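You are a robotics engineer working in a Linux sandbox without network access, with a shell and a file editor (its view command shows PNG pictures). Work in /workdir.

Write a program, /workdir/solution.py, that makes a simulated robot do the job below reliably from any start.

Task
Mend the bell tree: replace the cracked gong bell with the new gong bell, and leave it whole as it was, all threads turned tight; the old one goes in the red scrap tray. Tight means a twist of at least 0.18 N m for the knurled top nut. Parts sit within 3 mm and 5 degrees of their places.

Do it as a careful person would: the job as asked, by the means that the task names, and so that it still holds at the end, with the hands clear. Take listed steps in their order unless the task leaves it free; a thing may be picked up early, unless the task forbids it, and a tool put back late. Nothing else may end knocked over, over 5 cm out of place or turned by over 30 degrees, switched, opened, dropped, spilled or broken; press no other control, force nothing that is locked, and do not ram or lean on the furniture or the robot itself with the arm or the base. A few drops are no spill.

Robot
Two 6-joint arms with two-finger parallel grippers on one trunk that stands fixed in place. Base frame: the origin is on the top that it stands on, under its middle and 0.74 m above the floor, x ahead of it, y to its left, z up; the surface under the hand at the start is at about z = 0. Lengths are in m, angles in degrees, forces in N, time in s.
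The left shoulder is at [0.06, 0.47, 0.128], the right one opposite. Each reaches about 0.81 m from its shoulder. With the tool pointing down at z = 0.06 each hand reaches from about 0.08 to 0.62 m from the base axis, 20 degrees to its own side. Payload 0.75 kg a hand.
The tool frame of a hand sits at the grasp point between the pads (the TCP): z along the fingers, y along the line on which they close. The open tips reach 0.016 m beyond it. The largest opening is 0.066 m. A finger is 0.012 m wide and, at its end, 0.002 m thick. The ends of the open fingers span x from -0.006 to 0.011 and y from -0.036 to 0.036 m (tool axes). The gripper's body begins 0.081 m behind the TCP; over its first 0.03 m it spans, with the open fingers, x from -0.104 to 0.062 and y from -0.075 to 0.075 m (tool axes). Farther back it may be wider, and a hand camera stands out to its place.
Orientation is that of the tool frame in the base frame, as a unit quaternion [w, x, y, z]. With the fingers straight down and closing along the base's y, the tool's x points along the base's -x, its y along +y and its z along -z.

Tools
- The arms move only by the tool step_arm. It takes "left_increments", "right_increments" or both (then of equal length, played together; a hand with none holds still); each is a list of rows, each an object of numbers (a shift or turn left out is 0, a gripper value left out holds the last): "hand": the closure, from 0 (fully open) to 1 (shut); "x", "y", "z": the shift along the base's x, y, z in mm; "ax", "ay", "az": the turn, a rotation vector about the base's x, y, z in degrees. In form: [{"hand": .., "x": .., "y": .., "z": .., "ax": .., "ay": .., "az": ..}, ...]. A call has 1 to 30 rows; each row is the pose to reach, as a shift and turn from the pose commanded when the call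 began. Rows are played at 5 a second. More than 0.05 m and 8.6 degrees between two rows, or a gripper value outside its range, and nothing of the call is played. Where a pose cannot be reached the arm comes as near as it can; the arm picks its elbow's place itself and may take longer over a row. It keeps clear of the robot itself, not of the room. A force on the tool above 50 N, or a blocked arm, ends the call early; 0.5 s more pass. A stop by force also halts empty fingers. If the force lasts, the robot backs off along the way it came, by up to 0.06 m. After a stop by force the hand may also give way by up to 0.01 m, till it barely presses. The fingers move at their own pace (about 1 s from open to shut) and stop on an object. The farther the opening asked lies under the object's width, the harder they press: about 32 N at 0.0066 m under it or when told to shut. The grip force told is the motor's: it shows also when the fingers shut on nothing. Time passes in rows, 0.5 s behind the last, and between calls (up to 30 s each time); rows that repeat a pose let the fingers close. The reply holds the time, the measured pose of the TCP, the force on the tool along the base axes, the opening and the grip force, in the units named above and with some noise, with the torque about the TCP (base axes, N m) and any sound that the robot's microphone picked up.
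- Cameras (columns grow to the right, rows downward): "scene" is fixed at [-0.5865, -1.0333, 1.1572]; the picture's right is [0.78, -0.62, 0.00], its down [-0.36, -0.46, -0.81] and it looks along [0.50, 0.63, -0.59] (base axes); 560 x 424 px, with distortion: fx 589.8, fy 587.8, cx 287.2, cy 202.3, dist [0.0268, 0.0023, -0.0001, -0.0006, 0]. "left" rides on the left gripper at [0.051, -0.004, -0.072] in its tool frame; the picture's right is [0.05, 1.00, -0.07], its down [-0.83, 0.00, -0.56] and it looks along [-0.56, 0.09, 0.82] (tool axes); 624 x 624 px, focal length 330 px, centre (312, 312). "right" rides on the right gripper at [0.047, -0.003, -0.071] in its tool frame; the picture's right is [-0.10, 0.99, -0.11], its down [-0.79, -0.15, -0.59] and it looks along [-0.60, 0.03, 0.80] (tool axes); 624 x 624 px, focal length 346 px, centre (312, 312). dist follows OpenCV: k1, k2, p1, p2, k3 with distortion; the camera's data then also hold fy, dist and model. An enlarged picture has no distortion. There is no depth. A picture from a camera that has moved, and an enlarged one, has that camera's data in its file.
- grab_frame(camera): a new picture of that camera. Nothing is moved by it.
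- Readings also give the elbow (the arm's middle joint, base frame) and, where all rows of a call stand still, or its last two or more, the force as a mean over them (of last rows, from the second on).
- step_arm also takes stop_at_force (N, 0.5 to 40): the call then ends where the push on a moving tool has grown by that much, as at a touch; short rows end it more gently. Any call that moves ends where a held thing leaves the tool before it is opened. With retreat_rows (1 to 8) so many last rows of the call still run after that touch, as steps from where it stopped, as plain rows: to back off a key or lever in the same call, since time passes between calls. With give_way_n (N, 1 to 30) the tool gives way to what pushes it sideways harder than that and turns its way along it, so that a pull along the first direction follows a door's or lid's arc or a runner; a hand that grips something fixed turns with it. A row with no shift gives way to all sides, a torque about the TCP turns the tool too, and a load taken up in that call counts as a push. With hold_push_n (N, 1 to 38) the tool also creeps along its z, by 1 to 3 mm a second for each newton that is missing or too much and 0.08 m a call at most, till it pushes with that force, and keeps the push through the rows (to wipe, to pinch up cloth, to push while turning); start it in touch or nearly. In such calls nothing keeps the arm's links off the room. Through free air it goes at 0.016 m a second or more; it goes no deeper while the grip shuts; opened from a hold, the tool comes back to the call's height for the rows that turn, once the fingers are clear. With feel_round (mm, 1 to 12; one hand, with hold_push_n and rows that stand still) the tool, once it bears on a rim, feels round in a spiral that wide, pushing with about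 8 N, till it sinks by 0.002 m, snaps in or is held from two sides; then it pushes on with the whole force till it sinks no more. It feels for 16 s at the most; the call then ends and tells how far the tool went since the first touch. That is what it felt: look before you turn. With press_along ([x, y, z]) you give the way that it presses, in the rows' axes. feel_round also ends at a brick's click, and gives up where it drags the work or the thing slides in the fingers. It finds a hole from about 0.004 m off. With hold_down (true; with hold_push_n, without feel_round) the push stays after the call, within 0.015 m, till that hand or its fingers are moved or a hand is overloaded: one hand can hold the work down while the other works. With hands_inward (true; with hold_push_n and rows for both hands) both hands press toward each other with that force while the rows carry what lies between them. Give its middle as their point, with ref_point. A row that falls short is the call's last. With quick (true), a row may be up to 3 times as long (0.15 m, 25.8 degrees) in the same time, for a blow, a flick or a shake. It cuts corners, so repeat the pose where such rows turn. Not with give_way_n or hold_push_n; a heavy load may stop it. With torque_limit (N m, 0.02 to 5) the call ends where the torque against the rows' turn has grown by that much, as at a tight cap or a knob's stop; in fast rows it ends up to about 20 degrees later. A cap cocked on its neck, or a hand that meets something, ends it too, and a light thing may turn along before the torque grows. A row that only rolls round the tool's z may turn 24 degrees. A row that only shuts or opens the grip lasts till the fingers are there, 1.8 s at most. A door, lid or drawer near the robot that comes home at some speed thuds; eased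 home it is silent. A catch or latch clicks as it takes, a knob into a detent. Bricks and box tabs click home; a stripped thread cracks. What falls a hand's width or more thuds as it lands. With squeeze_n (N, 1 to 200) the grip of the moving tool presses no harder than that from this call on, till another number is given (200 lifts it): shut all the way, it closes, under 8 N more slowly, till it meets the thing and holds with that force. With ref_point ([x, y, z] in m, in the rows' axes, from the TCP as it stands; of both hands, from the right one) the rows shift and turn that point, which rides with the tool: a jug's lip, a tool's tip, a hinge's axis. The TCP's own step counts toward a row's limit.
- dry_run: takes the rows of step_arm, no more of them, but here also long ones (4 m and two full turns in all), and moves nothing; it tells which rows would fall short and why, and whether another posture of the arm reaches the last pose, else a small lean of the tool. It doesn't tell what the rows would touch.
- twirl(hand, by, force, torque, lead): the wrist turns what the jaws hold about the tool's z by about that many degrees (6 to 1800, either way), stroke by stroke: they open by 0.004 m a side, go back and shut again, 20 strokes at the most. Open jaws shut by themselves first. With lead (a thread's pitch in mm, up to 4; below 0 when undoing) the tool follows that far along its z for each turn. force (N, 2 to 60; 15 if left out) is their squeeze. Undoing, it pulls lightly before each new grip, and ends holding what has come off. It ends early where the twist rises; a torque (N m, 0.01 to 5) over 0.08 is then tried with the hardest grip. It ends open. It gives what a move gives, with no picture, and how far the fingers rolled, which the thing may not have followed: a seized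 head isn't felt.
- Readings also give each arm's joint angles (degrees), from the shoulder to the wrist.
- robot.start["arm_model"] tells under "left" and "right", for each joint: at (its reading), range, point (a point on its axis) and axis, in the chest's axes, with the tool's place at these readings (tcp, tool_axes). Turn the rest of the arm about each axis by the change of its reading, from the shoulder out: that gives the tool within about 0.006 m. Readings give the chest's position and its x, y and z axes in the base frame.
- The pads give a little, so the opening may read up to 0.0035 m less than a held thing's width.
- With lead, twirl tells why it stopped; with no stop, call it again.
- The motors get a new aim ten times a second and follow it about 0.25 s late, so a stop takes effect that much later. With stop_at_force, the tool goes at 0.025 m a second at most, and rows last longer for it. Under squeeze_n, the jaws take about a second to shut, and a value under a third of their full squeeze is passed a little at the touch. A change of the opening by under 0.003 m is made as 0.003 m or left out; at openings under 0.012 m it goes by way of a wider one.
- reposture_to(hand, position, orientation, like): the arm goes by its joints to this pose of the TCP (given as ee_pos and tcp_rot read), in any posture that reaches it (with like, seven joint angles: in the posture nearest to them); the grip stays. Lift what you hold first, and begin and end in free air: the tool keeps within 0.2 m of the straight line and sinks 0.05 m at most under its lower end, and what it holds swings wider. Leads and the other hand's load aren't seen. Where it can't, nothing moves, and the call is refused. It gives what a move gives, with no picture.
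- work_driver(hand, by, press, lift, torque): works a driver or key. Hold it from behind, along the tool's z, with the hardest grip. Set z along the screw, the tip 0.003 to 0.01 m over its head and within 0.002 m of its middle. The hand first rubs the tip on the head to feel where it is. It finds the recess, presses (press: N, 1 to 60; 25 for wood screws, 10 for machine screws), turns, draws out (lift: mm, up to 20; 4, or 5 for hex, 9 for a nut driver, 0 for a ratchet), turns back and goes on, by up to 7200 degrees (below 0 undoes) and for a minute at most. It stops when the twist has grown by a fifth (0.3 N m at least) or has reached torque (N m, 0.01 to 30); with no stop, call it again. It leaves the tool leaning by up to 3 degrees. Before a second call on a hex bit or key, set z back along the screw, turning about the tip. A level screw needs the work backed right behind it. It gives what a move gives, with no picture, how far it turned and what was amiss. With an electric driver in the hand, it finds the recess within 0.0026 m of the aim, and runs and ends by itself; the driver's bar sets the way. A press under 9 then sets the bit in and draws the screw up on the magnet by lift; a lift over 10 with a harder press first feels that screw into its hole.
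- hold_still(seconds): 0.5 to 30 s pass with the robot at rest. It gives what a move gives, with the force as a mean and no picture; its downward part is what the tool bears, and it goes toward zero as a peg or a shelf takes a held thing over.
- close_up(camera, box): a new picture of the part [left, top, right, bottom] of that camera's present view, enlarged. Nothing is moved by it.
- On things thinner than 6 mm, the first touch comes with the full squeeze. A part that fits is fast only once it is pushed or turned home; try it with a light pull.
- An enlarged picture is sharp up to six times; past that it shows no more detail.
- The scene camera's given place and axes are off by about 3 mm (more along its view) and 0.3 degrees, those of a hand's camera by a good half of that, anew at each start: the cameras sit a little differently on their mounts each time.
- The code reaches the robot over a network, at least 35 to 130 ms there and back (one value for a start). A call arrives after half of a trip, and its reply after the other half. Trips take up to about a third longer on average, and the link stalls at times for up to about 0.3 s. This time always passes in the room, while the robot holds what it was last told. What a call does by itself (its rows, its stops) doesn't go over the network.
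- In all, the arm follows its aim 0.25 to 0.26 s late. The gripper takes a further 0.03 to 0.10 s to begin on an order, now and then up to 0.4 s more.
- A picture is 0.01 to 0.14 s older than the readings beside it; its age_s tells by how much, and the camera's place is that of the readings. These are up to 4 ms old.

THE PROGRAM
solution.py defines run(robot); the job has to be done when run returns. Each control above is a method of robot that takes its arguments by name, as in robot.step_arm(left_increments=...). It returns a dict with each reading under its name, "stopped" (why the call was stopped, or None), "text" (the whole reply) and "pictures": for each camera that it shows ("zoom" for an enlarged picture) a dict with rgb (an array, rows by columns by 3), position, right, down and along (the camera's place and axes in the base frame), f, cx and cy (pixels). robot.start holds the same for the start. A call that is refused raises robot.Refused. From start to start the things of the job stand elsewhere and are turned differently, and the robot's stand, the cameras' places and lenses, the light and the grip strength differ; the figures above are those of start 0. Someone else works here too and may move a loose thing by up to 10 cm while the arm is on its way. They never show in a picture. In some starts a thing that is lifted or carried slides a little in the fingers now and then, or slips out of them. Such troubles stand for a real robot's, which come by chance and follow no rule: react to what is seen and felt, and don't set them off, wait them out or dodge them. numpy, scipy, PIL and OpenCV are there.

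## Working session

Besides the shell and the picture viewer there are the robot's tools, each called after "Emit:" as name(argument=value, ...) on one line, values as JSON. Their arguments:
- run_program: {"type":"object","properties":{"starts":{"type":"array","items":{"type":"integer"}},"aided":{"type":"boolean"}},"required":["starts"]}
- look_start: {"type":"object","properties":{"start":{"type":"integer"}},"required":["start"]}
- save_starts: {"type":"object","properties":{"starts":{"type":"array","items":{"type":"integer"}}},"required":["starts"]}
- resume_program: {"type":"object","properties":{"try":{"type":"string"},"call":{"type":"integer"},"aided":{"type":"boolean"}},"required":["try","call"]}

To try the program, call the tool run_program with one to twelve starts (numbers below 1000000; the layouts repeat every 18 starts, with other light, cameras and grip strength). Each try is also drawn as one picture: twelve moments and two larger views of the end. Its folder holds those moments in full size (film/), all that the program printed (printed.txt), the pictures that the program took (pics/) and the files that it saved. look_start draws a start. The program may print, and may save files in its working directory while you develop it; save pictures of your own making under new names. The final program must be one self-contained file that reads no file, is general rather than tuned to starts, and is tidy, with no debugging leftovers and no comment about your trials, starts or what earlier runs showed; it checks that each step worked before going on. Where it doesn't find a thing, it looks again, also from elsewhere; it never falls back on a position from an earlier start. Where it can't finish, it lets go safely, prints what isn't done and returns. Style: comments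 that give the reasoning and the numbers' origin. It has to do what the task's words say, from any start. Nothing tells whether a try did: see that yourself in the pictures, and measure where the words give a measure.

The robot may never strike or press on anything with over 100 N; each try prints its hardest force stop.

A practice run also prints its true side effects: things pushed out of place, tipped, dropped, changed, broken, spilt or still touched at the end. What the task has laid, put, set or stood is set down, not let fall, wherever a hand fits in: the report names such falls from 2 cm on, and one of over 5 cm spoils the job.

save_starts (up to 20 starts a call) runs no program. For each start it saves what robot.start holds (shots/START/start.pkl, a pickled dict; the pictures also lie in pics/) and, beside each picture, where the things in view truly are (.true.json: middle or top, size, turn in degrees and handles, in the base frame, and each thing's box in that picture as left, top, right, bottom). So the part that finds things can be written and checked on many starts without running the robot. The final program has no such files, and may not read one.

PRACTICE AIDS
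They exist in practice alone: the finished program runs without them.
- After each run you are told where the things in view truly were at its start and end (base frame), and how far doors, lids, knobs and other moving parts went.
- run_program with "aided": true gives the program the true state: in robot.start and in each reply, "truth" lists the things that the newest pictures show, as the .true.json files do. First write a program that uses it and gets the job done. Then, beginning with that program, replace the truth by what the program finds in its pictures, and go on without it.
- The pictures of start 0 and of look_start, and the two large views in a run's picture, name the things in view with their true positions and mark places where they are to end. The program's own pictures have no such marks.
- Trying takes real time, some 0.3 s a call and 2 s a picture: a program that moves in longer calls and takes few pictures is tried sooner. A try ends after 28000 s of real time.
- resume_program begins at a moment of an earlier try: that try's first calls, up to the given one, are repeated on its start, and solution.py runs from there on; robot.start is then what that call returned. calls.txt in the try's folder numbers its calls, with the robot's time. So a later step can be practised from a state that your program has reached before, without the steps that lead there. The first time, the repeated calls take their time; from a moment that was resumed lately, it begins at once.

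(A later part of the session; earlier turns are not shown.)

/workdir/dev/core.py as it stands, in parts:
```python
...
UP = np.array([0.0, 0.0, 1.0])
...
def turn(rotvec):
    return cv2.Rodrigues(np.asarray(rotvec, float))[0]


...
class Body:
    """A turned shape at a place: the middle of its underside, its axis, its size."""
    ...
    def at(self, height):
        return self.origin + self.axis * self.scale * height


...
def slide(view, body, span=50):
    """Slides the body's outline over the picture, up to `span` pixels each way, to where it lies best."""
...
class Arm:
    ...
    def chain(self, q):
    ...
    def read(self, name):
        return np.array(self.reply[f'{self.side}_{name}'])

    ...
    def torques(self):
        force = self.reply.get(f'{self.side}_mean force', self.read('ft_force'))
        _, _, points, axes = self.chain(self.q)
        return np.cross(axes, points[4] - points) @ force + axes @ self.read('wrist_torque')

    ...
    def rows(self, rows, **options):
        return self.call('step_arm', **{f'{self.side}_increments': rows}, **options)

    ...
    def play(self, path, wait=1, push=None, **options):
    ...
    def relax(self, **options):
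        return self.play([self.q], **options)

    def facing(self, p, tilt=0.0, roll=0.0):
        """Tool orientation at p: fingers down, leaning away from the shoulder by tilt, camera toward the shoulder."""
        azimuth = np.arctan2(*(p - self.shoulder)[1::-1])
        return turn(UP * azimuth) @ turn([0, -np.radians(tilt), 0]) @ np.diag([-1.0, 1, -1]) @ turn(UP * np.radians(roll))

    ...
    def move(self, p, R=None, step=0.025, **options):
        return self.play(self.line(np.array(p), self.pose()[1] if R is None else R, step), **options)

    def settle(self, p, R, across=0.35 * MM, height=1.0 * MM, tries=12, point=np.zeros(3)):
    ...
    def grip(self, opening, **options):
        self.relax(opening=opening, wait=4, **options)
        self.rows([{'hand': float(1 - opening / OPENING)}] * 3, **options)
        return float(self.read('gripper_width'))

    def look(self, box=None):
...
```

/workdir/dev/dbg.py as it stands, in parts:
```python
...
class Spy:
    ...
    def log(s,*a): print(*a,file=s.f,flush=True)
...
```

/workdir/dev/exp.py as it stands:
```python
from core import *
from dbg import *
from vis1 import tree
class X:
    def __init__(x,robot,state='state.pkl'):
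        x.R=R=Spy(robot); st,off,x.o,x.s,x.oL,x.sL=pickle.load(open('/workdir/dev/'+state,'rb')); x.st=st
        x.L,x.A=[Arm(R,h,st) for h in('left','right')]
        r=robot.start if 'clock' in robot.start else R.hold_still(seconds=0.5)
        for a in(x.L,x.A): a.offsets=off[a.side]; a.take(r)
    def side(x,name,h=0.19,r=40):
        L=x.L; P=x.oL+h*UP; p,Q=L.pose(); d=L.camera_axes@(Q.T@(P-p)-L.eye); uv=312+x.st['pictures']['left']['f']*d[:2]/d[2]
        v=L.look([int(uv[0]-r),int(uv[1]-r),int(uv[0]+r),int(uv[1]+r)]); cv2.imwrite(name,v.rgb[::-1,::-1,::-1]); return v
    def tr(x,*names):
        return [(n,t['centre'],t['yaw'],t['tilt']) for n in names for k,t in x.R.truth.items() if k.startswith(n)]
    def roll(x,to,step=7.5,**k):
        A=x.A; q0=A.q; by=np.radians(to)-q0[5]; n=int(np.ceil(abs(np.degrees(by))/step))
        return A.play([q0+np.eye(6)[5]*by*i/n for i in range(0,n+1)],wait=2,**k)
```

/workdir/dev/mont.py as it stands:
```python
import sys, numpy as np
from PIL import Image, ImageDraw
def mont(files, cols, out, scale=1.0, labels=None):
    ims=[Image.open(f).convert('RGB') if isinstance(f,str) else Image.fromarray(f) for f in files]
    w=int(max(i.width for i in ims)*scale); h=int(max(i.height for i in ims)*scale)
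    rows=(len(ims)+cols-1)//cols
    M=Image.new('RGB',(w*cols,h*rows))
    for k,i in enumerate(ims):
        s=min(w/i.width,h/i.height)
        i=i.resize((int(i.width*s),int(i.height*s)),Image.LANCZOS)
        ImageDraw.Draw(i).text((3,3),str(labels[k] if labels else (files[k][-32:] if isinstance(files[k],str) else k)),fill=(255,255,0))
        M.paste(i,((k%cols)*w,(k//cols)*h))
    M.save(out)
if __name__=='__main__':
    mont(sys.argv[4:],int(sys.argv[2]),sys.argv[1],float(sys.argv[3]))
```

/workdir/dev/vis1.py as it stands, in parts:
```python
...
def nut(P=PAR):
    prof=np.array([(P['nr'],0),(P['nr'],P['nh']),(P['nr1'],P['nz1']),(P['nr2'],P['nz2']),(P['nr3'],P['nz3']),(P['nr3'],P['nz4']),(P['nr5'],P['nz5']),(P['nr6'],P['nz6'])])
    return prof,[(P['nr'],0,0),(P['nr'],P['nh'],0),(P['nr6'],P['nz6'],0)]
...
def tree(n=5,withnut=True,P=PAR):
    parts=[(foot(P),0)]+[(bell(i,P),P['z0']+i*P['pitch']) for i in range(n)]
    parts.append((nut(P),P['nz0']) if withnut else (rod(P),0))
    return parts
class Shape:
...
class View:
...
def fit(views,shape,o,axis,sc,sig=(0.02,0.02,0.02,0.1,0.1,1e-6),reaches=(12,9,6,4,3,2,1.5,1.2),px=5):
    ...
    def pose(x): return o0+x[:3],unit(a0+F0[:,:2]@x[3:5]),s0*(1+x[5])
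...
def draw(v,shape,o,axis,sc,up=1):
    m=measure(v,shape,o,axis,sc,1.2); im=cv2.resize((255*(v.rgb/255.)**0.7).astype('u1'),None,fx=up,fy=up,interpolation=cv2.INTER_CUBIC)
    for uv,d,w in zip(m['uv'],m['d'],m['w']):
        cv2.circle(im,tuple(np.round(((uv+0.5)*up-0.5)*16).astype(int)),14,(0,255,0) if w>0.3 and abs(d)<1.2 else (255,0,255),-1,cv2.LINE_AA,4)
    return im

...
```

```bash
cd /workdir/runs/015_start6; head -22 log.txt | grep '^#\|^  '| cut -c1-250; grep torque_l log.txt; grep -v '^#' log.txt;  python3 ../../dev/mont.py /tmp/m.png 4 0.6 a.jpg bs.jpg cs.jpg ds.jpg t0s.jpg t3s.jpg t5s.jpg t5.jpg
```

```text
#1 step_ r (3, [0, 0, 0])  t 304.7 p [259.  -62.4 236.5] F [-5.3, -10.18, -6.51] T [0.16, -0.22, -0.03] w 22.9 32.8 r -75.8 
#2 step_ r (15, [-0.2, 0.2, -1.3])  t 308.4 p [260.7 -62.5 234.3] F [-3.62, -7.61, -4.53] T [0.17, 0.02, 0.03] w 22.9 33.1 r -1.0 
#5 step_ r (6, [-4.0, -3.3, -14.0])  t 310.7 p [257.3 -62.9 211.9] F [6.1, 13.2, 2.8] T [-0.26, 0.0, -0.04] w 22.9 33.5 r -0.7 
#6 step_ r (3, [0.5, 1.9, -9.6])  t 311.9 p [256.6 -62.4 209.9] F [3.14, 6.3, 3.1] T [-0.28, 0.05, 0.01] w 22.9 32.6 r -0.8 
#7 step_ r (3, [1.0, -0.2, 3.7])  t 313.2 p [258.3 -63.4 209.9] F [-0.08, -0.32, -2.3] T [-0.18, 0.19, -0.02] w 22.9 32.8 r -0.7 
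#8 step_ r (3, [-2.2, 3.0, -0.1])  t 314.4 p [256.9 -62.8 209.8] F [-2.31, -5.53, -4.14] T [-0.12, -0.02, -0.01] w 22.9 33.0 r -0.7 
#9 step_ r (3, [1.1, 0.1, -0.0])  t 315.6 p [257.5 -60.8 209.7] F [1.61, 3.29, -0.11] T [-0.25, 0.04, -0.02] w 22.9 32.5 r -0.7 
#10 step_ r (3, [0.0, -3.2, 0.1])  t 316.9 p [256.4 -63.1 209.7] F [-1.31, -1.86, -3.46] T [0.23, -0.12, -0.03] w 22.9 32.3 r -0.8 
#11 step_ r (3, [1.5, 1.9, -0.1])  t 318.1 p [257.5 -61.6 209.6] F [1.42, 3.04, -0.39] T [-0.16, 0.17, 0.03] w 22.9 33.4 r -0.8 
#12 step_ r (3, [-2.1, -1.3, 0.1])  t 319.5 p [257.3 -62.1 209.7] F [0.12, 0.51, -2.21] T [0.21, -0.18, -0.04] w 22.9 32.8 r -0.8 
#15 step_ r (15, [-0.9, -0.8, -7.3])  t 323.6 p [257.1 -62.4 203.4] F [6.0, 10.96, 5.75] T [-0.23, 0.18, 0.0] w 22.9 33.1 r -0.8 
#18 step_ r (22, [0.7, 0.3, -13.7])  t 329.1 p [257.2 -61.8 203.1] F [2.2, 4.9, 6.0] T [-0.15, 0.02, 0.04] w 22.9 33.2 r 152.6 
#19 step_ r (3, [-0.0, 0.0, 0.0])  t 330.4 p [257.2 -61.8 203.1] F [2.72, 5.43, 6.56] T [-0.21, 0.03, 0.05] w 22.9 33.2 r 159.9 
#20 step_ r (1, [0, 0, 0])  t 331.2 p [257.3 -61.8 203.1] F [2.78, 4.69, 7.32] T [-0.12, 0.0, 0.0] w 22.9 32.8 r 160.0 
#21 step_ r (1, [0, 0, 0])  t 332.1 p [257.3 -61.9 203.1] F [2.52, 4.23, 7.84] T [-0.16, -0.02, 0.04] w 22.9 33.1 r 160.0 
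#22 step_ r (1, [0, 0, 0])  t 332.9 p [257.3 -61.9 203.1] F [2.38, 4.41, 9.31] T [-0.05, -0.11, 0.02] w 22.9 33.3 r 160.1 
#23 step_ r (1, [0, 0, 0])  t 333.8 p [257.3 -61.9 203.1] F [2.48, 4.33, 9.32] T [-0.01, -0.15, 0.04] w 22.9 32.7 r 160.1 
#40 step_ r (22, [-0.4, -0.9, -11.2]) {'torque_limit': 0.15} t 368.4 p [256.8 -62.6 196.8] F [0.3, 0.9, 4.7] T [-0.08, 0.1, 0.08] w 24.1 33.2 r 7.2 
#41 step_ r (21, [-0.0, -0.0, 0.0]) {'torque_limit': 0.15} t 373.3 p [257.1 -61.2 195.6] F [3.5, 6.38, 10.7] T [-0.07, 0.15, 0.0] w 24.1 33.1 r 149.5 
#61 step_ r (22, [-0.9, -1.1, -3.3]) {'torque_limit': 0.15} t 409.5 p [256.8 -62.8 196.2] F [0.1, -1.8, -0.8] T [0.08, 0.19, 0.04] w 22.9 33.4 r 3.7 
#62 step_ r (22, [-0.0, -0.0, 0.0]) {'torque_limit': 0.15} t 414.5 p [257.6 -61.5 195.4] F [5.09, 10.17, 6.94] T [-0.26, 0.13, 0.03] w 22.9 33.0 r 149.2 
#79 step_ r (22, [2.7, -1.7, -5.8]) {'torque_limit': 0.15} t 445.1 p [256.7 -62.9 194.8] F [-1.4, 0.3, 1.7] T [0.18, -0.08, 0.04] w 22.9 33.0 r 7.7 
#80 step_ r (21, [-0.0, -0.0, 0.0]) {'torque_limit': 0.15} t 450.0 p [257.4 -61.7 193.7] F [4.1, 9.9, 10.87] T [-0.23, 0.05, 0.02] w 22.9 32.8 r 149.2 
#101 step_ r (22, [0.1, -1.7, -6.4]) {'torque_limit': 0.15} t 486.8 p [256.6 -63.5 193.6] F [0.3, 0.6, 1.1] T [-0.12, 0.03, -0.01] w 22.9 32.9 r 7.6 
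#102 step_ r (21, [-0.0, -0.0, 0.0]) {'torque_limit': 0.15} t 491.6 p [257.5 -61.1 192.8] F [5.06, 9.83, 8.21] T [-0.12, 0.11, 0.04] w 22.9 33.0 r 149.1 
#119 step_ r (22, [-1.2, -1.5, -9.7]) {'torque_limit': 0.15} t 524.6 p [257.1 -63.1 192.4] F [-0.7, -1.4, 3.7] T [0.04, 0.08, 0.04] w 23.7 33.1 r 7.6 
#120 step_ r (21, [-0.0, -0.0, 0.0]) {'torque_limit': 0.15} t 529.5 p [257.3 -61.4 191.2] F [4.93, 8.2, 11.94] T [-0.16, 0.18, 0.08] w 22.9 33.5 r 149.8 
#138 step_ r (22, [0.6, -2.0, -6.9]) {'torque_limit': 0.15} t 558.2 p [256.3 -62.7 191.3] F [-0.9, -1.3, -0.1] T [-0.22, 0.0, -0.03] w 24.1 32.9 r -97.5 stopped in row 9 (right hand): the torque grew by the amount asked; the commanded pose is now the measured one
a tree [ -2.23  -0.51 187.54] [-0.05 -0.14 57.  ] nut [  1.84  -0.83 215.02] [-0.57  2.25 56.95] inhand [-0.13 -0.13 21.2 ] [('knurl', [0.258, -0.056, 0.234], -117.0, 3), ('bell tree', [0.254, -0.056, 0.092], -78.0, 0)]
(7, array([-0.02, -0.26, -0.  ]))
b tree [ -2.13  -0.6  187.63] [-0.06 -0.13 57.  ] nut [ -1.7   -0.17 190.55] [ 0.38  1.04 56.99] inhand [ 0.04 -0.16 21.24] [('knurl', [0.254, -0.055, 0.209], -117.0, 1), ('bell tree', [0.254, -0.056, 0.092], -78.0, 0)]
sunk [-0.06 -0.09 -3.21]
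c tree [ -2.23  -0.84 187.37] [-0.05 -0.13 57.  ] nut [ -1.97  -0.29 183.95] [ 0.35  0.1  57.  ] inhand [ 0.01 -0.07 21.37] [('knurl', [0.254, -0.056, 0.203], -116.0, 0), ('bell tree', [0.254, -0.056, 0.092], -78.0, 0)]
tz -0.026938515813824237
d tree [ -2.58   0.21 187.13] [ 0.25 -0.28 57.  ] nut [ -2.7   -0.21 183.91] [ 0.32 -0.63 57.  ] inhand [ 0.23 -0.18 20.89] [('knurl', [0.254, -0.056, 0.203], 83.0, 0), ('bell tree', [0.254, -0.056, 0.092], -78.0, 0)]
(6, array([ 0.06, -0.32, -0.19]))
tz -0.025496253842780002
t0 tree [ -2.76  -0.21 187.16] [ 0.27 -0.24 57.  ] nut [ -2.92  -0.64 183.08] [ 0.37 -0.29 57.  ] inhand [-0.5  -0.14 14.34] [('knurl', [0.254, -0.056, 0.202], 142.0, 0), ('bell tree', [0.254, -0.056, 0.092], -78.0, 0)]
(6, array([-0.24, -0.17,  0.15]))
tz -0.02596323782963349
t1 tree [ -2.69  -0.47 187.29] [ 0.26 -0.24 57.  ] nut [ -2.81  -0.87 182.26] [ 0.2 -0.3 57. ] inhand [-0.87 -0.01 15.05] [('knurl', [0.254, -0.056, 0.201], -159.0, 0), ('bell tree', [0.254, -0.056, 0.092], -79.0, 0)]
(3, array([-0.23,  0.18,  0.07]))
tz -0.029170864671165232
t2 tree [ -2.57  -0.47 187.42] [ 0.28 -0.24 57.  ] nut [ -2.71  -0.85 181.47] [ 0.38 -0.25 57.  ] inhand [-0.62 -0.15 14.33] [('knurl', [0.254, -0.056, 0.2], -88.0, 0), ('bell tree', [0.254, -0.056, 0.092], -79.0, 0)]
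(7, array([ 0.01, -0.33,  0.69]))
tz -0.016857829844002265
t3 tree [ -2.67  -0.43 187.32] [ 0.26 -0.24 57.  ] nut [ -2.72  -0.85 180.28] [ 0.16 -0.24 57.  ] inhand [-1.42 -0.07 14.31] [('knurl', [0.254, -0.056, 0.199], -16.0, 0), ('bell tree', [0.254, -0.056, 0.092], -79.0, 0)]
(3, array([-0.24,  0.38,  0.11]))
tz -0.025689524487514204
t4 tree [ -2.51  -0.73 187.6 ] [ 0.28 -0.24 57.  ] nut [ -2.62  -1.1  179.62] [ 0.22 -0.35 57.  ] inhand [-1.   -0.18 13.77] [('knurl', [0.254, -0.057, 0.198], 54.0, 0), ('bell tree', [0.254, -0.057, 0.092], -79.0, 0)]
(4, array([0.06, 0.46, 0.28]))
      > stopped in row 9 (right hand): the torque grew by the amount asked; the commanded pose is now the measured one
tz 0.030874059881613375
t5 tree [ -1.94  -1.08 187.62] [-0.04 -0.4  57.  ] nut [ -2.54  -0.74 178.83] [-0.22 -0.21 57.  ] inhand [ 0.96 -0.22 14.73] [('knurl', [0.254, -0.057, 0.198], 3.0, 0), ('bell tree', [0.254, -0.057, 0.092], -79.0, 0)]
```

View /tmp/m.png

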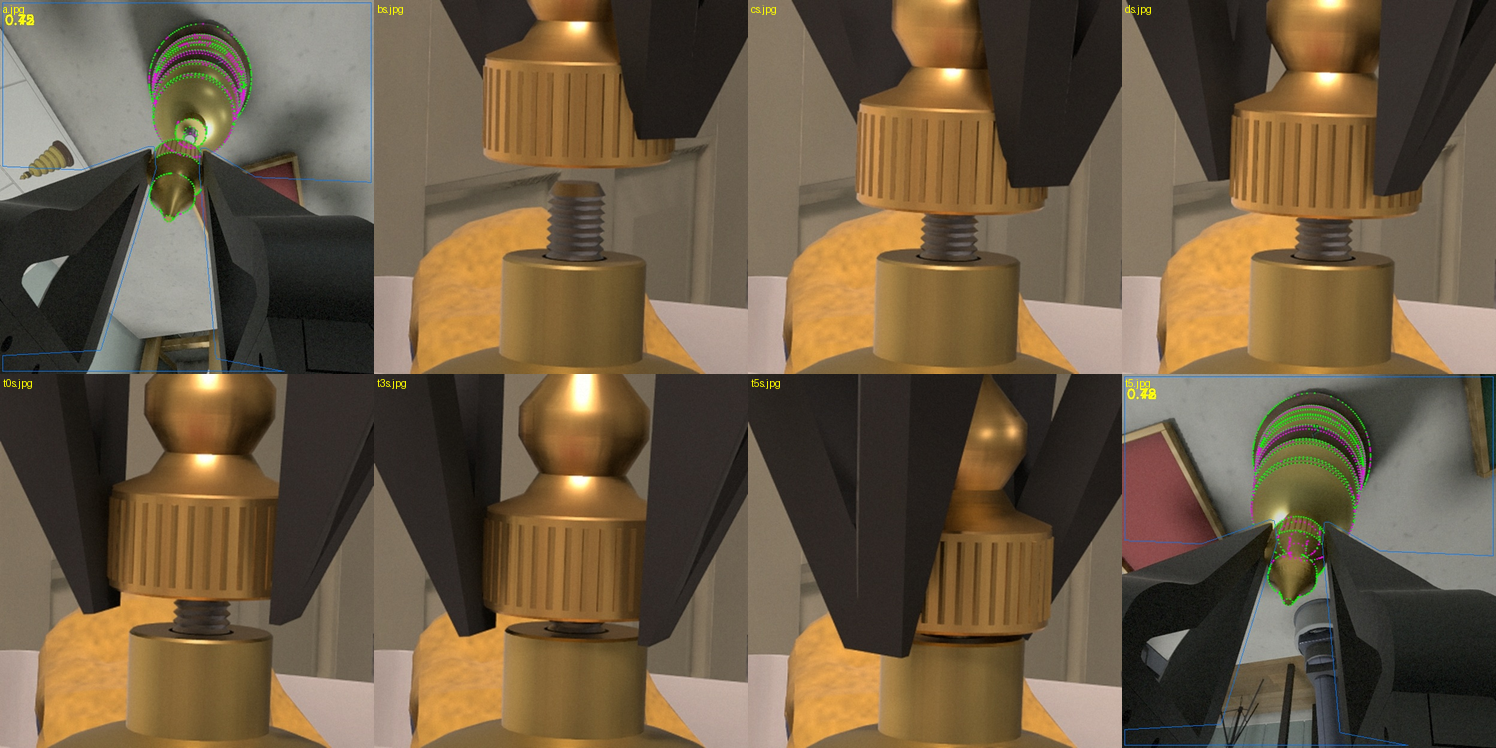

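```bash
cd /workdir/dev; tail -1 ../runs/015_start6/calls.txt
cat > e11.py <<'E'
import sys; sys.path.insert(0,'/workdir/dev')
from exp import *
def run(robot):
    x=X(robot); A,R,o,s=x.A,x.R,x.o,x.s
    A.rows([{}]*3); g=A.pose()[0]-0.002*UP
    def tz(n=3): return np.mean([A.rows([{}]) and A.torques()[5] for i in range(n)])
    for k in range(2):
        A.grip(0.05); x.roll(-160 if k==0 else -100); R0=A.pose()[1]; R.log(A.settle(g,turn(np.cross(R0[:,2],-UP))@R0))
        A.grip(0)
        if k==0: x.roll(0,push=-4*UP); continue
        A.relax(push=-10*UP,wait=3); step=15
        for i in range(34):
            q=A.q+A.lead; q[5]=A.q[5]; ax=A.chain(q)[1][:,2]
            A.rows([dict(zip(('ax','ay','az'),(ax*step*j/4).tolist())) for j in (1,2,3,4)])
            t=tz(); A.look(); R.log(round(np.degrees(A.q[5]),1),step,'tz %.3f'%t,A.read('ft_force'),A.read('ee_pos')*1000,x.tr('knurl','bell tree','smallest'))
            if t<-0.08: step=4
            if np.degrees(A.q[5])>155: break
    x.side('a.jpg',r=30); A.grip(0.05); A.move(A.pose()[0]+0.04*UP); x.side('b.jpg',r=30)
E
cp e11.py ../solution.py
```

```text
300 562.9 s close_up
```

Emit:
resume_program(try="015_start6", call=298, aided=true)

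```text
start 6: the program ran to its end; ended at 717 s after 154 calls; force stops 0; side effects: the hand isn't clear of tree nut; picture: runs/016_start6/film.png
truly, at the start (base frame, m): bell tree foot middle [0.256, -0.055, 0.092], turned -81.0 degrees; largest gong bell middle [0.256, -0.055, 0.052], turned -81.0 degrees; large gong bell middle [0.256, -0.055, 0.079], turned -81.0 degrees; new gong bell middle [0.306, -0.264, 0.02], turned -81.0 degrees; small gong bell middle [0.256, -0.055, 0.133], turned -81.0 degrees; smallest gong bell middle [0.256, -0.055, 0.16], turned -81.0 degrees; knurled top nut middle [0.256, -0.055, 0.196], turned -81.0 degrees; cracked gong bell middle [0.256, -0.055, 0.106], turned -81.0 degrees; red scrap tray top [0.257, 0.164, 0.003], turned -94.0 degrees; red scrap tray middle [0.257, 0.164, 0.005], turned -94.0 degrees; spares tray middle [0.287, -0.298, 0.005], turned -79.0 degrees; leaflet middle [0.547, -0.165, 0.13], turned -96.0 degrees
truly, at the end (base frame, m): bell tree foot middle [0.256, -0.061, 0.092], turned -84.0 degrees; largest gong bell middle [0.256, -0.061, 0.052], turned -87.0 degrees; large gong bell middle [0.256, -0.061, 0.079], turned -89.0 degrees; new gong bell middle [0.306, -0.264, 0.02], turned -81.0 degrees; small gong bell middle [0.256, -0.061, 0.133], turned -93.0 degrees; smallest gong bell middle [0.256, -0.061, 0.16], turned -95.0 degrees; knurled top nut middle [0.256, -0.061, 0.196], turned -150.0 degrees; cracked gong bell middle [0.256, -0.061, 0.106], turned -90.0 degrees; red scrap tray top [0.257, 0.164, 0.003], turned -94.0 degrees; red scrap tray middle [0.257, 0.164, 0.005], turned -94.0 degrees; spares tray middle [0.287, -0.298, 0.005], turned -79.0 degrees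; leaflet middle [0.547, -0.165, 0.13], turned -96.0 degrees
```

```bash
cd /workdir/runs/016_start6; grep -v '^#' log.txt | sed 's/\[0.25[^]]*, 0\.\([0-9]*\)\]/\1/g'
```

```text
(5, array([ 0.29, -0.5 , -1.14]))
(4, array([ 0.33, -0.05, -0.94]))
-85.6 15 tz -0.036 [ 2.3  3.5 15.2] [258.3 -63.7 190.6] [('knurl', 197, 79.0, 0), ('bell tree', 092, -79.0, 0), ('smallest', 16, -79.0, 0)]
-70.2 15 tz -0.039 [ 3.1  5.6 14.3] [258.  -64.  190.4] [('knurl', 197, 64.0, 0), ('bell tree', 092, -79.0, 0), ('smallest', 16, -79.0, 0)]
-55.0 15 tz -0.048 [ 2.5  5.2 13. ] [257.7 -64.2 190.2] [('knurl', 196, 48.0, 0), ('bell tree', 092, -79.0, 0), ('smallest', 16, -79.0, 0)]
-39.4 15 tz -0.021 [ 0.2 -0.5 10.9] [257.7 -64.3 189.7] [('knurl', 196, 33.0, 0), ('bell tree', 092, -79.0, 0), ('smallest', 16, -79.0, 0)]
-24.4 15 tz -0.052 [ 0.3 -0.8 12. ] [257.3 -64.4 189.3] [('knurl', 196, 18.0, 0), ('bell tree', 092, -79.0, 0), ('smallest', 16, -79.0, 0)]
-8.9 15 tz -0.059 [ 0.3  0.3 12.5] [256.6 -64.4 188.9] [('knurl', 196, 2.0, 0), ('bell tree', 092, -79.0, 0), ('smallest', 16, -79.0, 0)]
6.3 15 tz -0.020 [-0.5 -2.5 10.6] [256.4 -64.5 188.3] [('knurl', 196, -13.0, 0), ('bell tree', 092, -79.0, 0), ('smallest', 16, -79.0, 0)]
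21.5 15 tz -0.047 [-0.9 -1.2 10.4] [256.  -64.2 188. ] [('knurl', 196, -28.0, 0), ('bell tree', 092, -79.0, 0), ('smallest', 16, -79.0, 0)]
36.6 15 tz -0.051 [-2.  -2.9  8.1] [255.8 -63.8 187.7] [('knurl', 196, -43.0, 0), ('bell tree', 092, -79.0, 0), ('smallest', 16, -79.0, 0)]
52.3 15 tz -0.024 [ 1.4  5.5 10.2] [255.5 -63.5 187.3] [('knurl', 196, -58.0, 0), ('bell tree', 092, -79.0, 0), ('smallest', 16, -79.0, 0)]
67.4 15 tz -0.031 [1.2 4.2 8.7] [255.4 -63.2 186.7] [('knurl', 196, -73.0, 0), ('bell tree', 092, -79.0, 0), ('smallest', 16, -79.0, 0)]
82.5 15 tz -0.031 [1.3 2.6 9. ] [255.3 -62.9 186.2] [('knurl', 196, -87.0, 0), ('bell tree', 092, -79.0, 0), ('smallest', 16, -79.0, 0)]
97.3 15 tz -0.068 [1.  1.7 7.5] [255.2 -62.7 186. ] [('knurl', 196, -101.0, 0), ('bell tree', 092, -79.0, 0), ('smallest', 16, -79.0, 0)]
112.7 15 tz -0.098 [0.3 1.9 7.1] [255.5 -62.2 185.4] [('knurl', 196, -116.0, 0), ('bell tree', 092, -79.0, 0), ('smallest', 16, -80.0, 0)]
116.3 4 tz -0.106 [1.3 2.6 5.4] [255.6 -62.2 185.2] [('knurl', 196, -119.0, 0), ('bell tree', 092, -79.0, 0), ('smallest', 16, -80.0, 0)]
120.3 4 tz -0.146 [4.5 9.8 9.3] [255.9 -62.4 185.1] [('knurl', 196, -123.0, 0), ('bell tree', 092, -80.0, 0), ('smallest', 16, -82.0, 0)]
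124.1 4 tz -0.192 [3.  4.6 6.6] [255.8 -62.7 184.7] [('knurl', 196, -126.0, 0), ('bell tree', 092, -80.0, 0), ('smallest', 16, -83.0, 0)]
128.3 4 tz -0.186 [2.3 2.9 5.2] [256.1 -62.9 184.6] [('knurl', 196, -130.0, 0), ('bell tree', 092, -80.0, 0), ('smallest', 16, -84.0, 0)]
132.2 4 tz -0.135 [4.1 8.8 8.6] [256.7 -63.3 184.2] [('knurl', 196, -133.0, 0), ('bell tree', 092, -81.0, 0), ('smallest', 16, -86.0, 0)]
136.2 4 tz -0.169 [0.7 0.5 5.4] [257.7 -63.8 184.1] [('knurl', 196, -136.0, 0), ('bell tree', 092, -82.0, 0), ('smallest', 16, -88.0, 0)]
140.0 4 tz -0.244 [2.3 4.8 6.1] [258.  -63.9 183.8] [('knurl', 196, -140.0, 0), ('bell tree', 092, -82.0, 0), ('smallest', 16, -89.0, 0)]
143.7 4 tz -0.249 [1.8 1.3 5.2] [258.  -64.2 183.4] [('knurl', 196, -143.0, 0), ('bell tree', 092, -82.0, 0), ('smallest', 16, -91.0, 0)]
147.9 4 tz -0.249 [1.5 2.4 4.6] [258.8 -65.  183.1] [('knurl', 196, -147.0, 0), ('bell tree', 092, -83.0, 0), ('smallest', 16, -93.0, 0)]
151.6 4 tz -0.265 [2.9 2.4 4.6] [259.  -65.2 182.7] [('knurl', 196, -149.0, 0), ('bell tree', 092, -84.0, 0), ('smallest', 16, -94.0, 0)]
156.0 4 tz -0.216 [3.2 5.1 7.2] [259.5 -65.4 182.2] [('knurl', 196, -150.0, 0), ('bell tree', 092, -84.0, 0), ('smallest', 16, -95.0, 0)]
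```

```bash
cd /workdir/dev; tail -1 ../runs/016_start6/calls.txt
cat > e12.py <<'E'
import sys; sys.path.insert(0,'/workdir/dev')
from exp import *
def run(robot):
    x=X(robot); A,R,o,s=x.A,x.R,x.o,x.s; T=Shape(tree(5,False)); N=Shape([(nut(),0)])
    A.rows([{}]*3); p=A.pose()[0]; x.roll(-45); Q=A.facing(p,0,-45); A.move(p,Q)
    v=A.look(); b=fit([v],Body(Shape(tree()),o,UP,s)); g=b.at(.1795)+0.0165*UP-Q[:,0]*0.002
    A.move(g,Q,step=0.01); R.log(A.settle(g,Q)); A.grip(0)
    A.relax(push=-15*UP,wait=1); step=8
    for i in range(14):
        ax=A.chain(A.q+A.lead)[1][:,2]
        A.rows([dict(zip(('ax','ay','az'),(ax*step*j/2).tolist())) for j in (1,2)])
        t=A.torques()[5]; A.look(); R.log(round(np.degrees(A.q[5]),1),step,'tz %.3f'%t,A.read('ft_force'),A.read('ee_pos')*1000,x.tr('knurl','bell tree','smallest'))
    A.relax(); x.side('a.jpg',r=30)
    for f in (1,2,3,4,5,6,7,8):
        A.rows([dict(z=3.5)]*4); A.look(); R.log(A.torques(),A.read('ee_pos')*1000,x.tr('knurl','bell tree','smallest'))
E
cp e12.py ../solution.py
```

```text
452 717.2 s close_up
```

Emit:
resume_program(try="016_start6", call=451, aided=true)

```text
start 6: the program crashed; ended at 758 s after 44 calls; force stops 0; side effects: tree smallest is still touched; tree nut is still touched; picture: runs/017_start6/film.png
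truly, at the start (base frame, m): bell tree foot middle [0.256, -0.055, 0.092], turned -81.0 degrees; largest gong bell middle [0.256, -0.055, 0.052], turned -81.0 degrees; large gong bell middle [0.256, -0.055, 0.079], turned -81.0 degrees; new gong bell middle [0.306, -0.264, 0.02], turned -81.0 degrees; small gong bell middle [0.256, -0.055, 0.133], turned -81.0 degrees; smallest gong bell middle [0.256, -0.055, 0.16], turned -81.0 degrees; knurled top nut middle [0.256, -0.055, 0.196], turned -81.0 degrees; cracked gong bell middle [0.256, -0.055, 0.106], turned -81.0 degrees; red scrap tray top [0.257, 0.164, 0.003], turned -94.0 degrees; red scrap tray middle [0.257, 0.164, 0.005], turned -94.0 degrees; spares tray middle [0.287, -0.298, 0.005], turned -79.0 degrees; leaflet middle [0.547, -0.165, 0.13], turned -96.0 degrees
truly, at the end (base frame, m): bell tree foot middle [0.242, -0.058, 0.093], turned -101.0 degrees; largest gong bell middle [0.242, -0.058, 0.053], turned -107.0 degrees; large gong bell middle [0.242, -0.058, 0.08], turned -110.0 degrees; new gong bell middle [0.306, -0.264, 0.02], turned -81.0 degrees; small gong bell middle [0.243, -0.057, 0.133], turned -118.0 degrees; smallest gong bell middle [0.243, -0.057, 0.16], turned -123.0 degrees; knurled top nut middle [0.242, -0.056, 0.196], turned 146.0 degrees; cracked gong bell middle [0.242, -0.058, 0.106], turned -113.0 degrees; red scrap tray top [0.257, 0.164, 0.003], turned -94.0 degrees; red scrap tray middle [0.257, 0.164, 0.005], turned -94.0 degrees; spares tray middle [0.287, -0.298, 0.005], turned -79.0 degrees; leaflet middle [0.547, -0.165, 0.13], turned -96.0 degrees
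Traceback (most recent call last):
  File "solution.py", line 13, in run
    A.relax(); x.side('a.jpg',r=30)
    ~~~~~~~^^
  File "/workdir/dev/core.py", line 320, in relax
    return self.play([self.q], **options)
           ~~~~~~~~~^^^^^^^^^^^^^^^^^^^^^
  File "/workdir/dev/core.py", line 309, in play
    done = self.aim(aims + aims[-1:] * wait, **options)
  File "/workdir/dev/core.py", line 298, in aim
    if self.rows(rows, **options)['stopped']:
       ~~~~~~~~~^^^^^^^^^^^^^^^^^
  File "/workdir/dev/core.py", line 284, in rows
    return self.call('step_arm', **{f'{self.side}_increments': rows}, **options)
           ~~~~~~~~~^^^^^^^^^^^^^^^^^^^^^^^^^^^^^^^^^^^^^^^^^^^^^^^^^^^^^^^^^^^^
  File "/workdir/dev/core.py", line 279, in call
    self.take(getattr(self.robot, name)(**arguments))
              ~~~~~~~~~~~~~~~~~~~~~~~~~^^^^^^^^^^^^^
  File "/workdir/dev/dbg.py", line 11, in call
    o=getattr(s.r,name)(**k); s.n+=1; s.note(o)
Refused: row 1 steps farther than a row can; nothing moved
```

```bash
cd /workdir/runs/017_start6; grep -v '^#' log.txt | sed 's/\[0.25[^]]*, 0\.\([0-9]*\)\]/\1/g'
```

```text
(6, array([ 0.19, -0.37,  0.33]))
-39.2 8 tz -0.232 [ 2.   3.4 17.7] [257.4 -59.  178.9] [('knurl', 196, -150.0, 0), ('bell tree', 092, -84.0, 0), ('smallest', 16, -95.0, 0)]
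-31.6 8 tz -0.295 [ 4.2  4.3 20.3] [258.6 -59.4 179. ] [('knurl', 196, -155.0, 0), ('bell tree', 092, -84.0, 0), ('smallest', 16, -96.0, 0)]
-23.8 8 tz -0.415 [ 4.5  5.  18.8] [259.8 -60.1 178.9] [('knurl', 196, -161.0, 0), ('bell tree', 092, -84.0, 0), ('smallest', 16, -97.0, 0)]
-16.1 8 tz -0.537 [ 6.1  6.1 22.4] [260.7 -60.7 178.9] [('knurl', 196, -168.0, 0), ('bell tree', 092, -84.0, 0), ('smallest', 16, -98.0, 0)]
-8.2 8 tz -0.523 [ 4.8 -0.1 20.1] [261.9 -61.2 179. ] [('knurl', 196, -175.0, 0), ('bell tree', 092, -84.0, 0), ('smallest', 16, -99.0, 0)]
-0.1 8 tz -0.560 [ 7.2  6.4 25.2] [263.  -61.7 179.3] [('knurl', 196, 177.0, 0), ('bell tree', 092, -85.0, 0), ('smallest', 16, -101.0, 0)]
8.0 8 tz -0.591 [ 6.6  6.1 23.8] [264.  -62.5 179.6] [('knurl', 196, 169.0, 0), ('bell tree', 092, -85.0, 0), ('smallest', 16, -102.0, 0)]
17.5 8 tz -0.369 [ 6.3  7.  26.7] [264.2 -64.1 179.7] [('knurl', 196, 167.0, 0), ('bell tree', 092, -85.0, 0), ('smallest', 16, -103.0, 0)]
26.4 8 tz -0.299 [ 4.6  4.3 26.8] [263.7 -65.6 180.1] [('knurl', 196, 166.0, 0), ('bell tree', 092, -85.0, 0), ('smallest', 16, -104.0, 0)]
35.2 8 tz -0.245 [ 3.2 -0.3 27.7] [263.9 -66.6 180.4] [('knurl', 196, 166.0, 0), ('bell tree', 092, -85.0, 0), ('smallest', 16, -104.0, 0)]
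43.1 8 tz -0.323 [ 2.5 -4.5 24.8] [263.  -67.3 180.7] [('knurl', 196, 165.0, 0), ('bell tree', 092, -85.0, 0), ('smallest', 16, -104.0, 0)]
50.3 8 tz -0.519 [-0.9 -7.3 27.3] [259.6 -66.8 180.8] [('knurl', 196, 161.0, 0), ('bell tree', 093, -88.0, 0), ('smallest', 16, -108.0, 0)]
59.0 8 tz -0.422 [-1.9 -5.1 30. ] [254.3 -65.  181.5] [('knurl', [0.247, -0.059, 0.196], 154.0, 1), ('bell tree', [0.247, -0.06, 0.093], -94.0, 1), ('smallest', [0.248, -0.059, 0.16], -116.0, 1)]
67.9 8 tz -0.401 [-4.1 -7.4 27.2] [249.  -63.1 181.4] [('knurl', [0.242, -0.057, 0.196], 147.0, 1), ('bell tree', [0.242, -0.058, 0.093], -100.0, 1), ('smallest', [0.243, -0.057, 0.16], -123.0, 1)]
```

```bash
cd /workdir/runs/017_start6; grep '^#' log.txt | sed -n 8,16p; grep '^#' ../016_start6/log.txt | sed -n 18,26p
```

```text
#9 step_ r (3, [-1.2, -0.3, 0.0])  t 732.6 p [259.2 -58.3 190.7] F [3.28, 7.9, 1.45] T [-0.01, -0.12, -0.01] w 50.0 0.1 r -45.8 
#10 step_ r (3, [-0.3, -0.6, 0.0])  t 733.9 p [259.1 -58.4 190.7] F [1.67, 4.11, -0.56] T [0.17, -0.18, -0.01] w 50.0 0.0 r -45.8 
#11 step_ r (3, [-0.2, -0.4, 0.0])  t 735.1 p [257.9 -60.6 191.3] F [-2.63, -5.05, -4.25] T [0.14, -0.14, -0.01] w 50.0 0.1 r -45.8 
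#12 step_ r (3, [0.8, 1.7, -2.2])  t 736.4 p [258.9 -58.6 191. ] F [0.57, 1.03, 0.12] T [-0.22, 0.05, -0.01] w 50.0 0.1 r -45.8 
#13 step_ r (5, [-0.3, -0.6, 0.0])  t 738.0 p [256.2 -57.8 191.2] F [1.19, 4.52, 0.58] T [-0.12, 0.04, 0.0] w 22.9 32.9 r -46.0 
#14 step_ r (3, [0, 0, 0])  t 739.2 p [256.2 -57.7 191.2] F [1.39, 4.48, 0.25] T [-0.09, 0.0, -0.02] w 22.9 32.6 r -45.9 
#15 step_ r (2, [-4.9, -3.9, -38.8])  t 740.4 p [256.5 -58.8 179.3] F [1.7, 6.2, 21.9] T [0.37, -0.62, 0.01] w 21.1 33.2 r -45.6 
#16 step_ r (2, [0, 0, 0])  t 741.4 p [257.4 -59.  178.9] F [2.0, 3.4, 17.7] T [0.27, -0.22, 0.24] w 20.4 33.0 r -39.2 
#18 step_ r (2, [0, 0, 0])  t 742.6 p [258.6 -59.4 179. ] F [4.2, 4.3, 20.3] T [0.03, 0.08, 0.29] w 20.7 33.4 r -31.6 
#18 step_ r (3, [1.9, -0.6, 1.9])  t 600.9 p [258.6 -62.2 190.9] F [5.33, 11.93, 2.81] T [-0.16, 0.17, -0.04] w 50.0 0.0 r -100.6 
#19 step_ r (3, [-1.0, 1.1, -3.7])  t 602.2 p [258.8 -62.7 190. ] F [1.46, 3.01, -0.49] T [0.18, -0.16, 0.01] w 50.0 0.1 r -100.6 
#20 step_ r (3, [-1.3, 1.1, 7.0])  t 603.5 p [257.8 -61.4 192.9] F [3.38, 5.93, 0.04] T [-0.19, 0.19, 0.0] w 50.0 0.0 r -100.4 
#21 step_ r (3, [1.5, -1.1, -13.4])  t 604.7 p [257.8 -62.3 192.1] F [-0.56, -0.95, 0.7] T [0.21, -0.21, 0.01] w 50.0 0.1 r -100.3 
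#22 step_ r (5, [0.0, 1.4, 7.9])  t 606.3 p [258.  -63.6 192.6] F [-2.46, -5.66, -1.95] T [-0.22, 0.15, 0.02] w 24.1 33.4 r -100.3 
#23 step_ r (3, [0, 0, 0])  t 607.6 p [258.  -63.6 192.6] F [-1.18, -2.46, 0.0] T [-0.27, 0.06, 0.03] w 24.1 32.9 r -100.3 
#24 step_ r (4, [-2.0, -4.7, -20.8])  t 609.0 p [258.5 -63.5 190.9] F [2.56, 4.73, 15.69] T [-0.12, 0.1, 0.03] w 22.9 32.7 r -100.3 
#25 step_ r (4, [0, 0, 0])  t 610.5 p [258.3 -63.7 190.6] F [2.1, 3.5, 15.3] T [0.34, -0.04, 0.04] w 22.9 33.0 r -85.6 
#26 step_ r (1, [0, 0, 0])  t 611.3 p [258.3 -63.7 190.6] F [2.07, 3.33, 15.28] T [0.22, -0.01, 0.05] w 22.9 32.5 r -85.6 
```

```bash
cd /workdir/dev
cat > e12.py <<'E'
import sys; sys.path.insert(0,'/workdir/dev')
from exp import *
def run(robot):
    x=X(robot); A,R,o,s=x.A,x.R,x.o,x.s; T=Shape(tree(5,False)); N=Shape([(nut(),0)])
    A.rows([{}]*3); p=A.pose()[0]; x.roll(0)
    def take(depth,ex=0.001):
        A.rows([dict(z=8*i) for i in (1,2)]) if A.read('ft_force')[2]>14 else 0
        A.grip(0.05); Q=A.facing(p,0,-15); A.move(p,Q,wait=2)
        v=A.look(); b=fit([v],slide(v,Body(Shape(tree()),o,UP,s))); g=b.at(.1795)+depth*UP-Q[:,0]*ex; draw(v,b,f'v{R.n}.jpg')
        A.move(g,Q,step=0.01); R.log(A.settle(g,Q),b.match); p1=A.pose()[0]; R.log('width',A.grip(0),(A.pose()[0]-p1)*1000)
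    def note(tag):
        A.rows([{}]*2); t=A.torques(); A.rows([{}]*3); t=(t+A.torques())/2; A.look(); R.log(tag,round(np.degrees(A.q[5]),1),t,A.read('mean force'),A.read('ee_pos')*1000,A.read('gripper_width'),x.tr('knurl','bell tree'))
    take(0.011)
    for f in (0,4,8,11):
        A.play([A.q],push=-f*UP,wait=2)
        for i in range(4):
            ax=A.chain(A.q+A.lead)[1][:,2]
            A.rows([dict(zip(('ax','ay','az'),(ax*7*j/2).tolist())) for j in (1,2)]); note(f'push {f}')
    take(0.011)
    for i in range(9):
        A.rows([dict(z=2),dict(z=4)]); note('lift')
    A.rows([dict(z=-4*i) for i in range(1,10)])
    take(0.013)
    for i in range(10):
        A.rows([dict(z=-2*j) for j in (1,2,3)]); note('press')
E
cp e12.py ../solution.py
```

```text
(no output)
```

Emit:
resume_program(try="016_start6", call=451, aided=true)

```text
start 6: the program ran to its end; ended at 907 s after 184 calls; force stops 1, the hardest at 54 N; side effects: tree smallest is still touched; tree nut is still touched; picture: runs/018_start6/film.png
truly, at the start (base frame, m): bell tree foot middle [0.256, -0.055, 0.092], turned -81.0 degrees; largest gong bell middle [0.256, -0.055, 0.052], turned -81.0 degrees; large gong bell middle [0.256, -0.055, 0.079], turned -81.0 degrees; new gong bell middle [0.306, -0.264, 0.02], turned -81.0 degrees; small gong bell middle [0.256, -0.055, 0.133], turned -81.0 degrees; smallest gong bell middle [0.256, -0.055, 0.16], turned -81.0 degrees; knurled top nut middle [0.256, -0.055, 0.196], turned -81.0 degrees; cracked gong bell middle [0.256, -0.055, 0.106], turned -81.0 degrees; red scrap tray top [0.257, 0.164, 0.003], turned -94.0 degrees; red scrap tray middle [0.257, 0.164, 0.005], turned -94.0 degrees; spares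 tray middle [0.287, -0.298, 0.005], turned -79.0 degrees; leaflet middle [0.547, -0.165, 0.13], turned -96.0 degrees
truly, at the end (base frame, m): bell tree foot middle [0.257, -0.062, 0.092], turned -86.0 degrees; largest gong bell middle [0.257, -0.062, 0.052], turned -93.0 degrees; large gong bell middle [0.257, -0.062, 0.079], turned -96.0 degrees; new gong bell middle [0.306, -0.264, 0.02], turned -81.0 degrees; small gong bell middle [0.257, -0.062, 0.133], turned -104.0 degrees; smallest gong bell middle [0.257, -0.062, 0.16], turned -108.0 degrees; knurled top nut middle [0.257, -0.062, 0.196], turned -173.0 degrees; cracked gong bell middle [0.257, -0.062, 0.106], turned -99.0 degrees; red scrap tray top [0.257, 0.164, 0.003], turned -94.0 degrees; red scrap tray middle [0.257, 0.164, 0.005], turned -94.0 degrees; spares tray middle [0.287, -0.298, 0.005], turned -79.0 degrees; leaflet middle [0.547, -0.165, 0.13], turned -96.0 degrees
```

```bash
cd /workdir/runs/018_start6; grep -v '^#' log.txt | sed "s/\[0.2[^]]*, 0\.\([0-9]*\)\]/\1/g; s/('knurl', //; s/('bell tree', //"
```

```text
(6, array([-0.17, -0.18, -0.44])) 0.4474581320476038
width 0.0241 [-0.26  1.13  0.22]
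push 0 -9.0 [-0.03  0.12 -0.07  0.16 -0.05 -0.04] [ 0.73  0.65 -0.07] [259.7 -66.  187.5] 0.0233 [196, -150.0, 0), 092, -84.0, 0)]
push 0 -2.7 [-0.19  0.18 -0.04  0.08 -0.03 -0.19] [0.95 0.4  0.05] [259.9 -66.1 187.5] 0.0233 [196, -150.0, 0), 092, -84.0, 0)]
push 0 3.6 [ 0.03  0.    0.06  0.08 -0.08 -0.33] [ 0.1  -0.6  -0.77] [260.  -66.2 187.5] 0.0233 [196, -153.0, 0), 092, -84.0, 0)]
push 0 10.8 [ 0.01 -0.5  -0.16  0.05 -0.14 -0.3 ] [-0.17 -1.5   0.17] [260.4 -66.5 187.5] 0.0237 [196, -154.0, 0), 092, -84.0, 0)]
push 4 17.0 [-0.28 -0.38 -1.23 -0.09  0.17 -0.21] [3.66 5.   4.66] [260.5 -66.6 187.4] 0.0241 [196, -155.0, 0), 092, -84.0, 0)]
push 4 24.6 [-0.23 -0.56 -1.54 -0.04  0.22 -0.19] [3.96 6.19 5.72] [260.7 -66.8 187.2] 0.0241 [196, -155.0, 0), 092, -84.0, 0)]
push 4 32.6 [-0.33 -0.55 -1.53  0.14  0.22 -0.04] [3.79 6.12 5.83] [260.8 -67.  187. ] 0.0233 [196, -155.0, 0), 092, -84.0, 0)]
push 4 38.6 [-0.3  -0.67 -1.52  0.01  0.17 -0.18] [3.7  5.3  5.38] [260.9 -67.  186.7] 0.0229 [196, -156.0, 0), 092, -84.0, 0)]
push 8 44.4 [-0.13 -5.01 -4.45  0.09  0.12 -0.29] [ 3.69  5.81 15.28] [260.5 -67.1 186.3] 0.0233 [196, -157.0, 0), 092, -84.0, 0)]
push 8 51.6 [ 0.18 -3.72 -3.2   0.1   0.08 -0.23] [ 1.89  3.98 10.91] [260.2 -67.4 185.6] 0.0237 [196, -158.0, 0), 092, -84.0, 0)]
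push 8 59.3 [ 0.13 -4.21 -2.44  0.09 -0.26 -0.21] [-0.92 -2.35  7.35] [260.5 -67.6 184.8] 0.0241 [196, -159.0, 0), 092, -84.0, 0)]
push 8 66.6 [ 0.14 -2.93 -2.22  0.08 -0.27 -0.12] [0.3  1.09 6.58] [260.6 -67.7 184.3] 0.0237 [196, -159.0, 0), 092, -84.0, 0)]
push 11 74.7 [-0.31 -4.72 -3.48  0.12 -0.27  0.02] [ 1.25  1.21 10.63] [260.2 -68.1 179.5] 0.0211 [196, -158.0, 0), 092, -84.0, 0)]
push 11 80.5 [-0.06 -4.91 -3.53  0.08  0.04 -0.14] [ 1.31  1.72 11.56] [259.4 -67.9 179.5] 0.0207 [196, -160.0, 0), 092, -84.0, 0)]
push 11 87.5 [-0.23 -4.79 -3.11  0.18 -0.24 -0.2 ] [ 0.71 -0.67  9.83] [259.1 -67.8 179.4] 0.0207 [196, -165.0, 0), 092, -84.0, 0)]
push 11 94.4 [-0.1  -4.36 -2.85  0.15  0.02 -0.21] [0.58 0.06 9.7 ] [259.  -67.6 179.3] 0.0207 [196, -171.0, 0), 092, -84.0, 0)]
(7, array([-0.13, -0.36,  0.77])) 0.4309116963263311
width 0.0229 [-0.68  0.17 -0.24]
lift -16.4 [-0.2   3.42  3.71  0.06 -0.24 -0.04] [ -3.37  -8.13 -13.2 ] [259.6 -68.6 186.7] 0.0229 [196, -172.0, 0), 093, -85.0, 0)]
lift -16.4 [-0.29  4.55  4.75  0.01 -0.24 -0.01] [ -4.4  -10.02 -16.46] [259.7 -69.  186.9] 0.0229 [196, -172.0, 0), 093, -85.0, 0)]
lift -16.4 [-0.18  5.47  5.7   0.07 -0.24 -0.03] [ -5.2  -11.94 -19.64] [259.8 -69.  187.9] 0.0229 [196, -173.0, 0), 093, -86.0, 0)]
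lift -16.4 [-0.31  6.17  6.17  0.07 -0.24 -0.01] [ -5.44 -12.31 -21.64] [260.5 -69.  192.3] 0.0229 [196, -173.0, 0), 092, -86.0, 0)]
lift -16.4 [-0.46  6.61  6.35  0.02 -0.25 -0.  ] [ -5.07 -11.91 -22.26] [260.1 -69.5 195.2] 0.0229 [196, -173.0, 0), 092, -86.0, 0)]
lift -16.4 [ 0.01  7.65  7.27 -0.04 -0.25 -0.01] [ -6.71 -12.88 -25.52] [259.9 -70.4 196.6] 0.0229 [196, -173.0, 0), 092, -86.0, 0)]
lift -16.4 [-0.06  8.1   7.75 -0.05 -0.21  0.  ] [ -6.71 -14.07 -27.29] [259.3 -71.3 199.2] 0.0229 [198, -173.0, 1), 095, -86.0, 1)]
lift -16.4 [-0.06  7.95  7.73 -0.01 -0.19 -0.02] [ -7.07 -14.72 -27.37] [259.9 -70.5 203. ] 0.0229 [202, -173.0, 0), 099, -86.0, 0)]
lift -16.4 [-0.05  7.97  7.67 -0.01 -0.2  -0.02] [ -7.25 -14.67 -27.27] [260.  -70.  207.2] 0.0229 [206, -173.0, 1), 103, -86.0, 1)]
(2, array([ 0.07,  0.36, -0.37])) 0.44325113707475244
width 0.0229 [-0.28  0.11  0.  ]
press -16.3 [ 0.   -2.29 -2.49 -0.01  0.3  -0.02] [2.84 5.51 9.23] [260.1 -68.7 189.4] 0.0229 [196, -173.0, 0), 092, -86.0, 0)]
press -16.4 [ 0.01 -4.7  -3.67 -0.04  0.3  -0.  ] [ 1.53  3.51 13.04] [260.  -68.7 189.2] 0.0229 [196, -173.0, 0), 092, -86.0, 0)]
press -16.4 [ 0.11 -7.87 -5.25 -0.05  0.3  -0.02] [ 0.21  0.59 18.56] [260.  -68.7 189. ] 0.0229 [196, -173.0, 0), 092, -86.0, 0)]
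press -16.5 [ 0.03 -8.31 -5.52 -0.06  0.28 -0.02] [-0.03  0.29 19.36] [260.1 -68.1 186.7] 0.0229 [196, -173.0, 0), 092, -86.0, 0)]
press -16.5 [-0.09 -7.02 -5.03  0.07  0.2  -0.  ] [ 1.07  1.87 17.15] [260.1 -68.3 179. ] 0.0207 [196, -173.0, 0), 092, -86.0, 0)]
press -16.5 [-0.08 -9.98 -6.82  0.11  0.31 -0.03] [ 0.85  1.27 23.89] [260.1 -68.3 178.9] 0.0207 [196, -173.0, 0), 092, -86.0, 0)]
press -16.5 [ -0.15 -14.09  -9.24   0.11   0.44  -0.  ] [ 0.25 -0.57 32.29] [260.1 -68.3 178.8] 0.0207 [196, -173.0, 0), 092, -86.0, 0)]
press -16.5 [ -0.14 -18.28 -11.25   0.18   0.47  -0.05] [-1.74 -4.56 39.09] [260.1 -68.1 178.7] 0.0207 [196, -173.0, 0), 092, -86.0, 0)]
press -16.7 [ -0.19 -22.19 -13.7    0.34   0.63  -0.04] [-2.33 -5.64 48.26] [260.2 -67.9 178.6] 0.0207 [196, -173.0, 0), 092, -86.0, 0)]
      > stops so far: 1, the hardest at 54 N | stopped in row 3 (right hand): the force on the tool passed its limit at 54 N (the readings are from after the stop); the commanded pose is now the measured one
      > stops so far: 1, the hardest at 54 N
      > stops so far: 1, the hardest at 54 N
press -16.7 [-0.14  0.04  0.21  0.16  0.21  0.01] [-0.03 -0.9  -0.09] [260.2 -68.  178.7] 0.0207 [196, -173.0, 0), 092, -86.0, 0)]
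```

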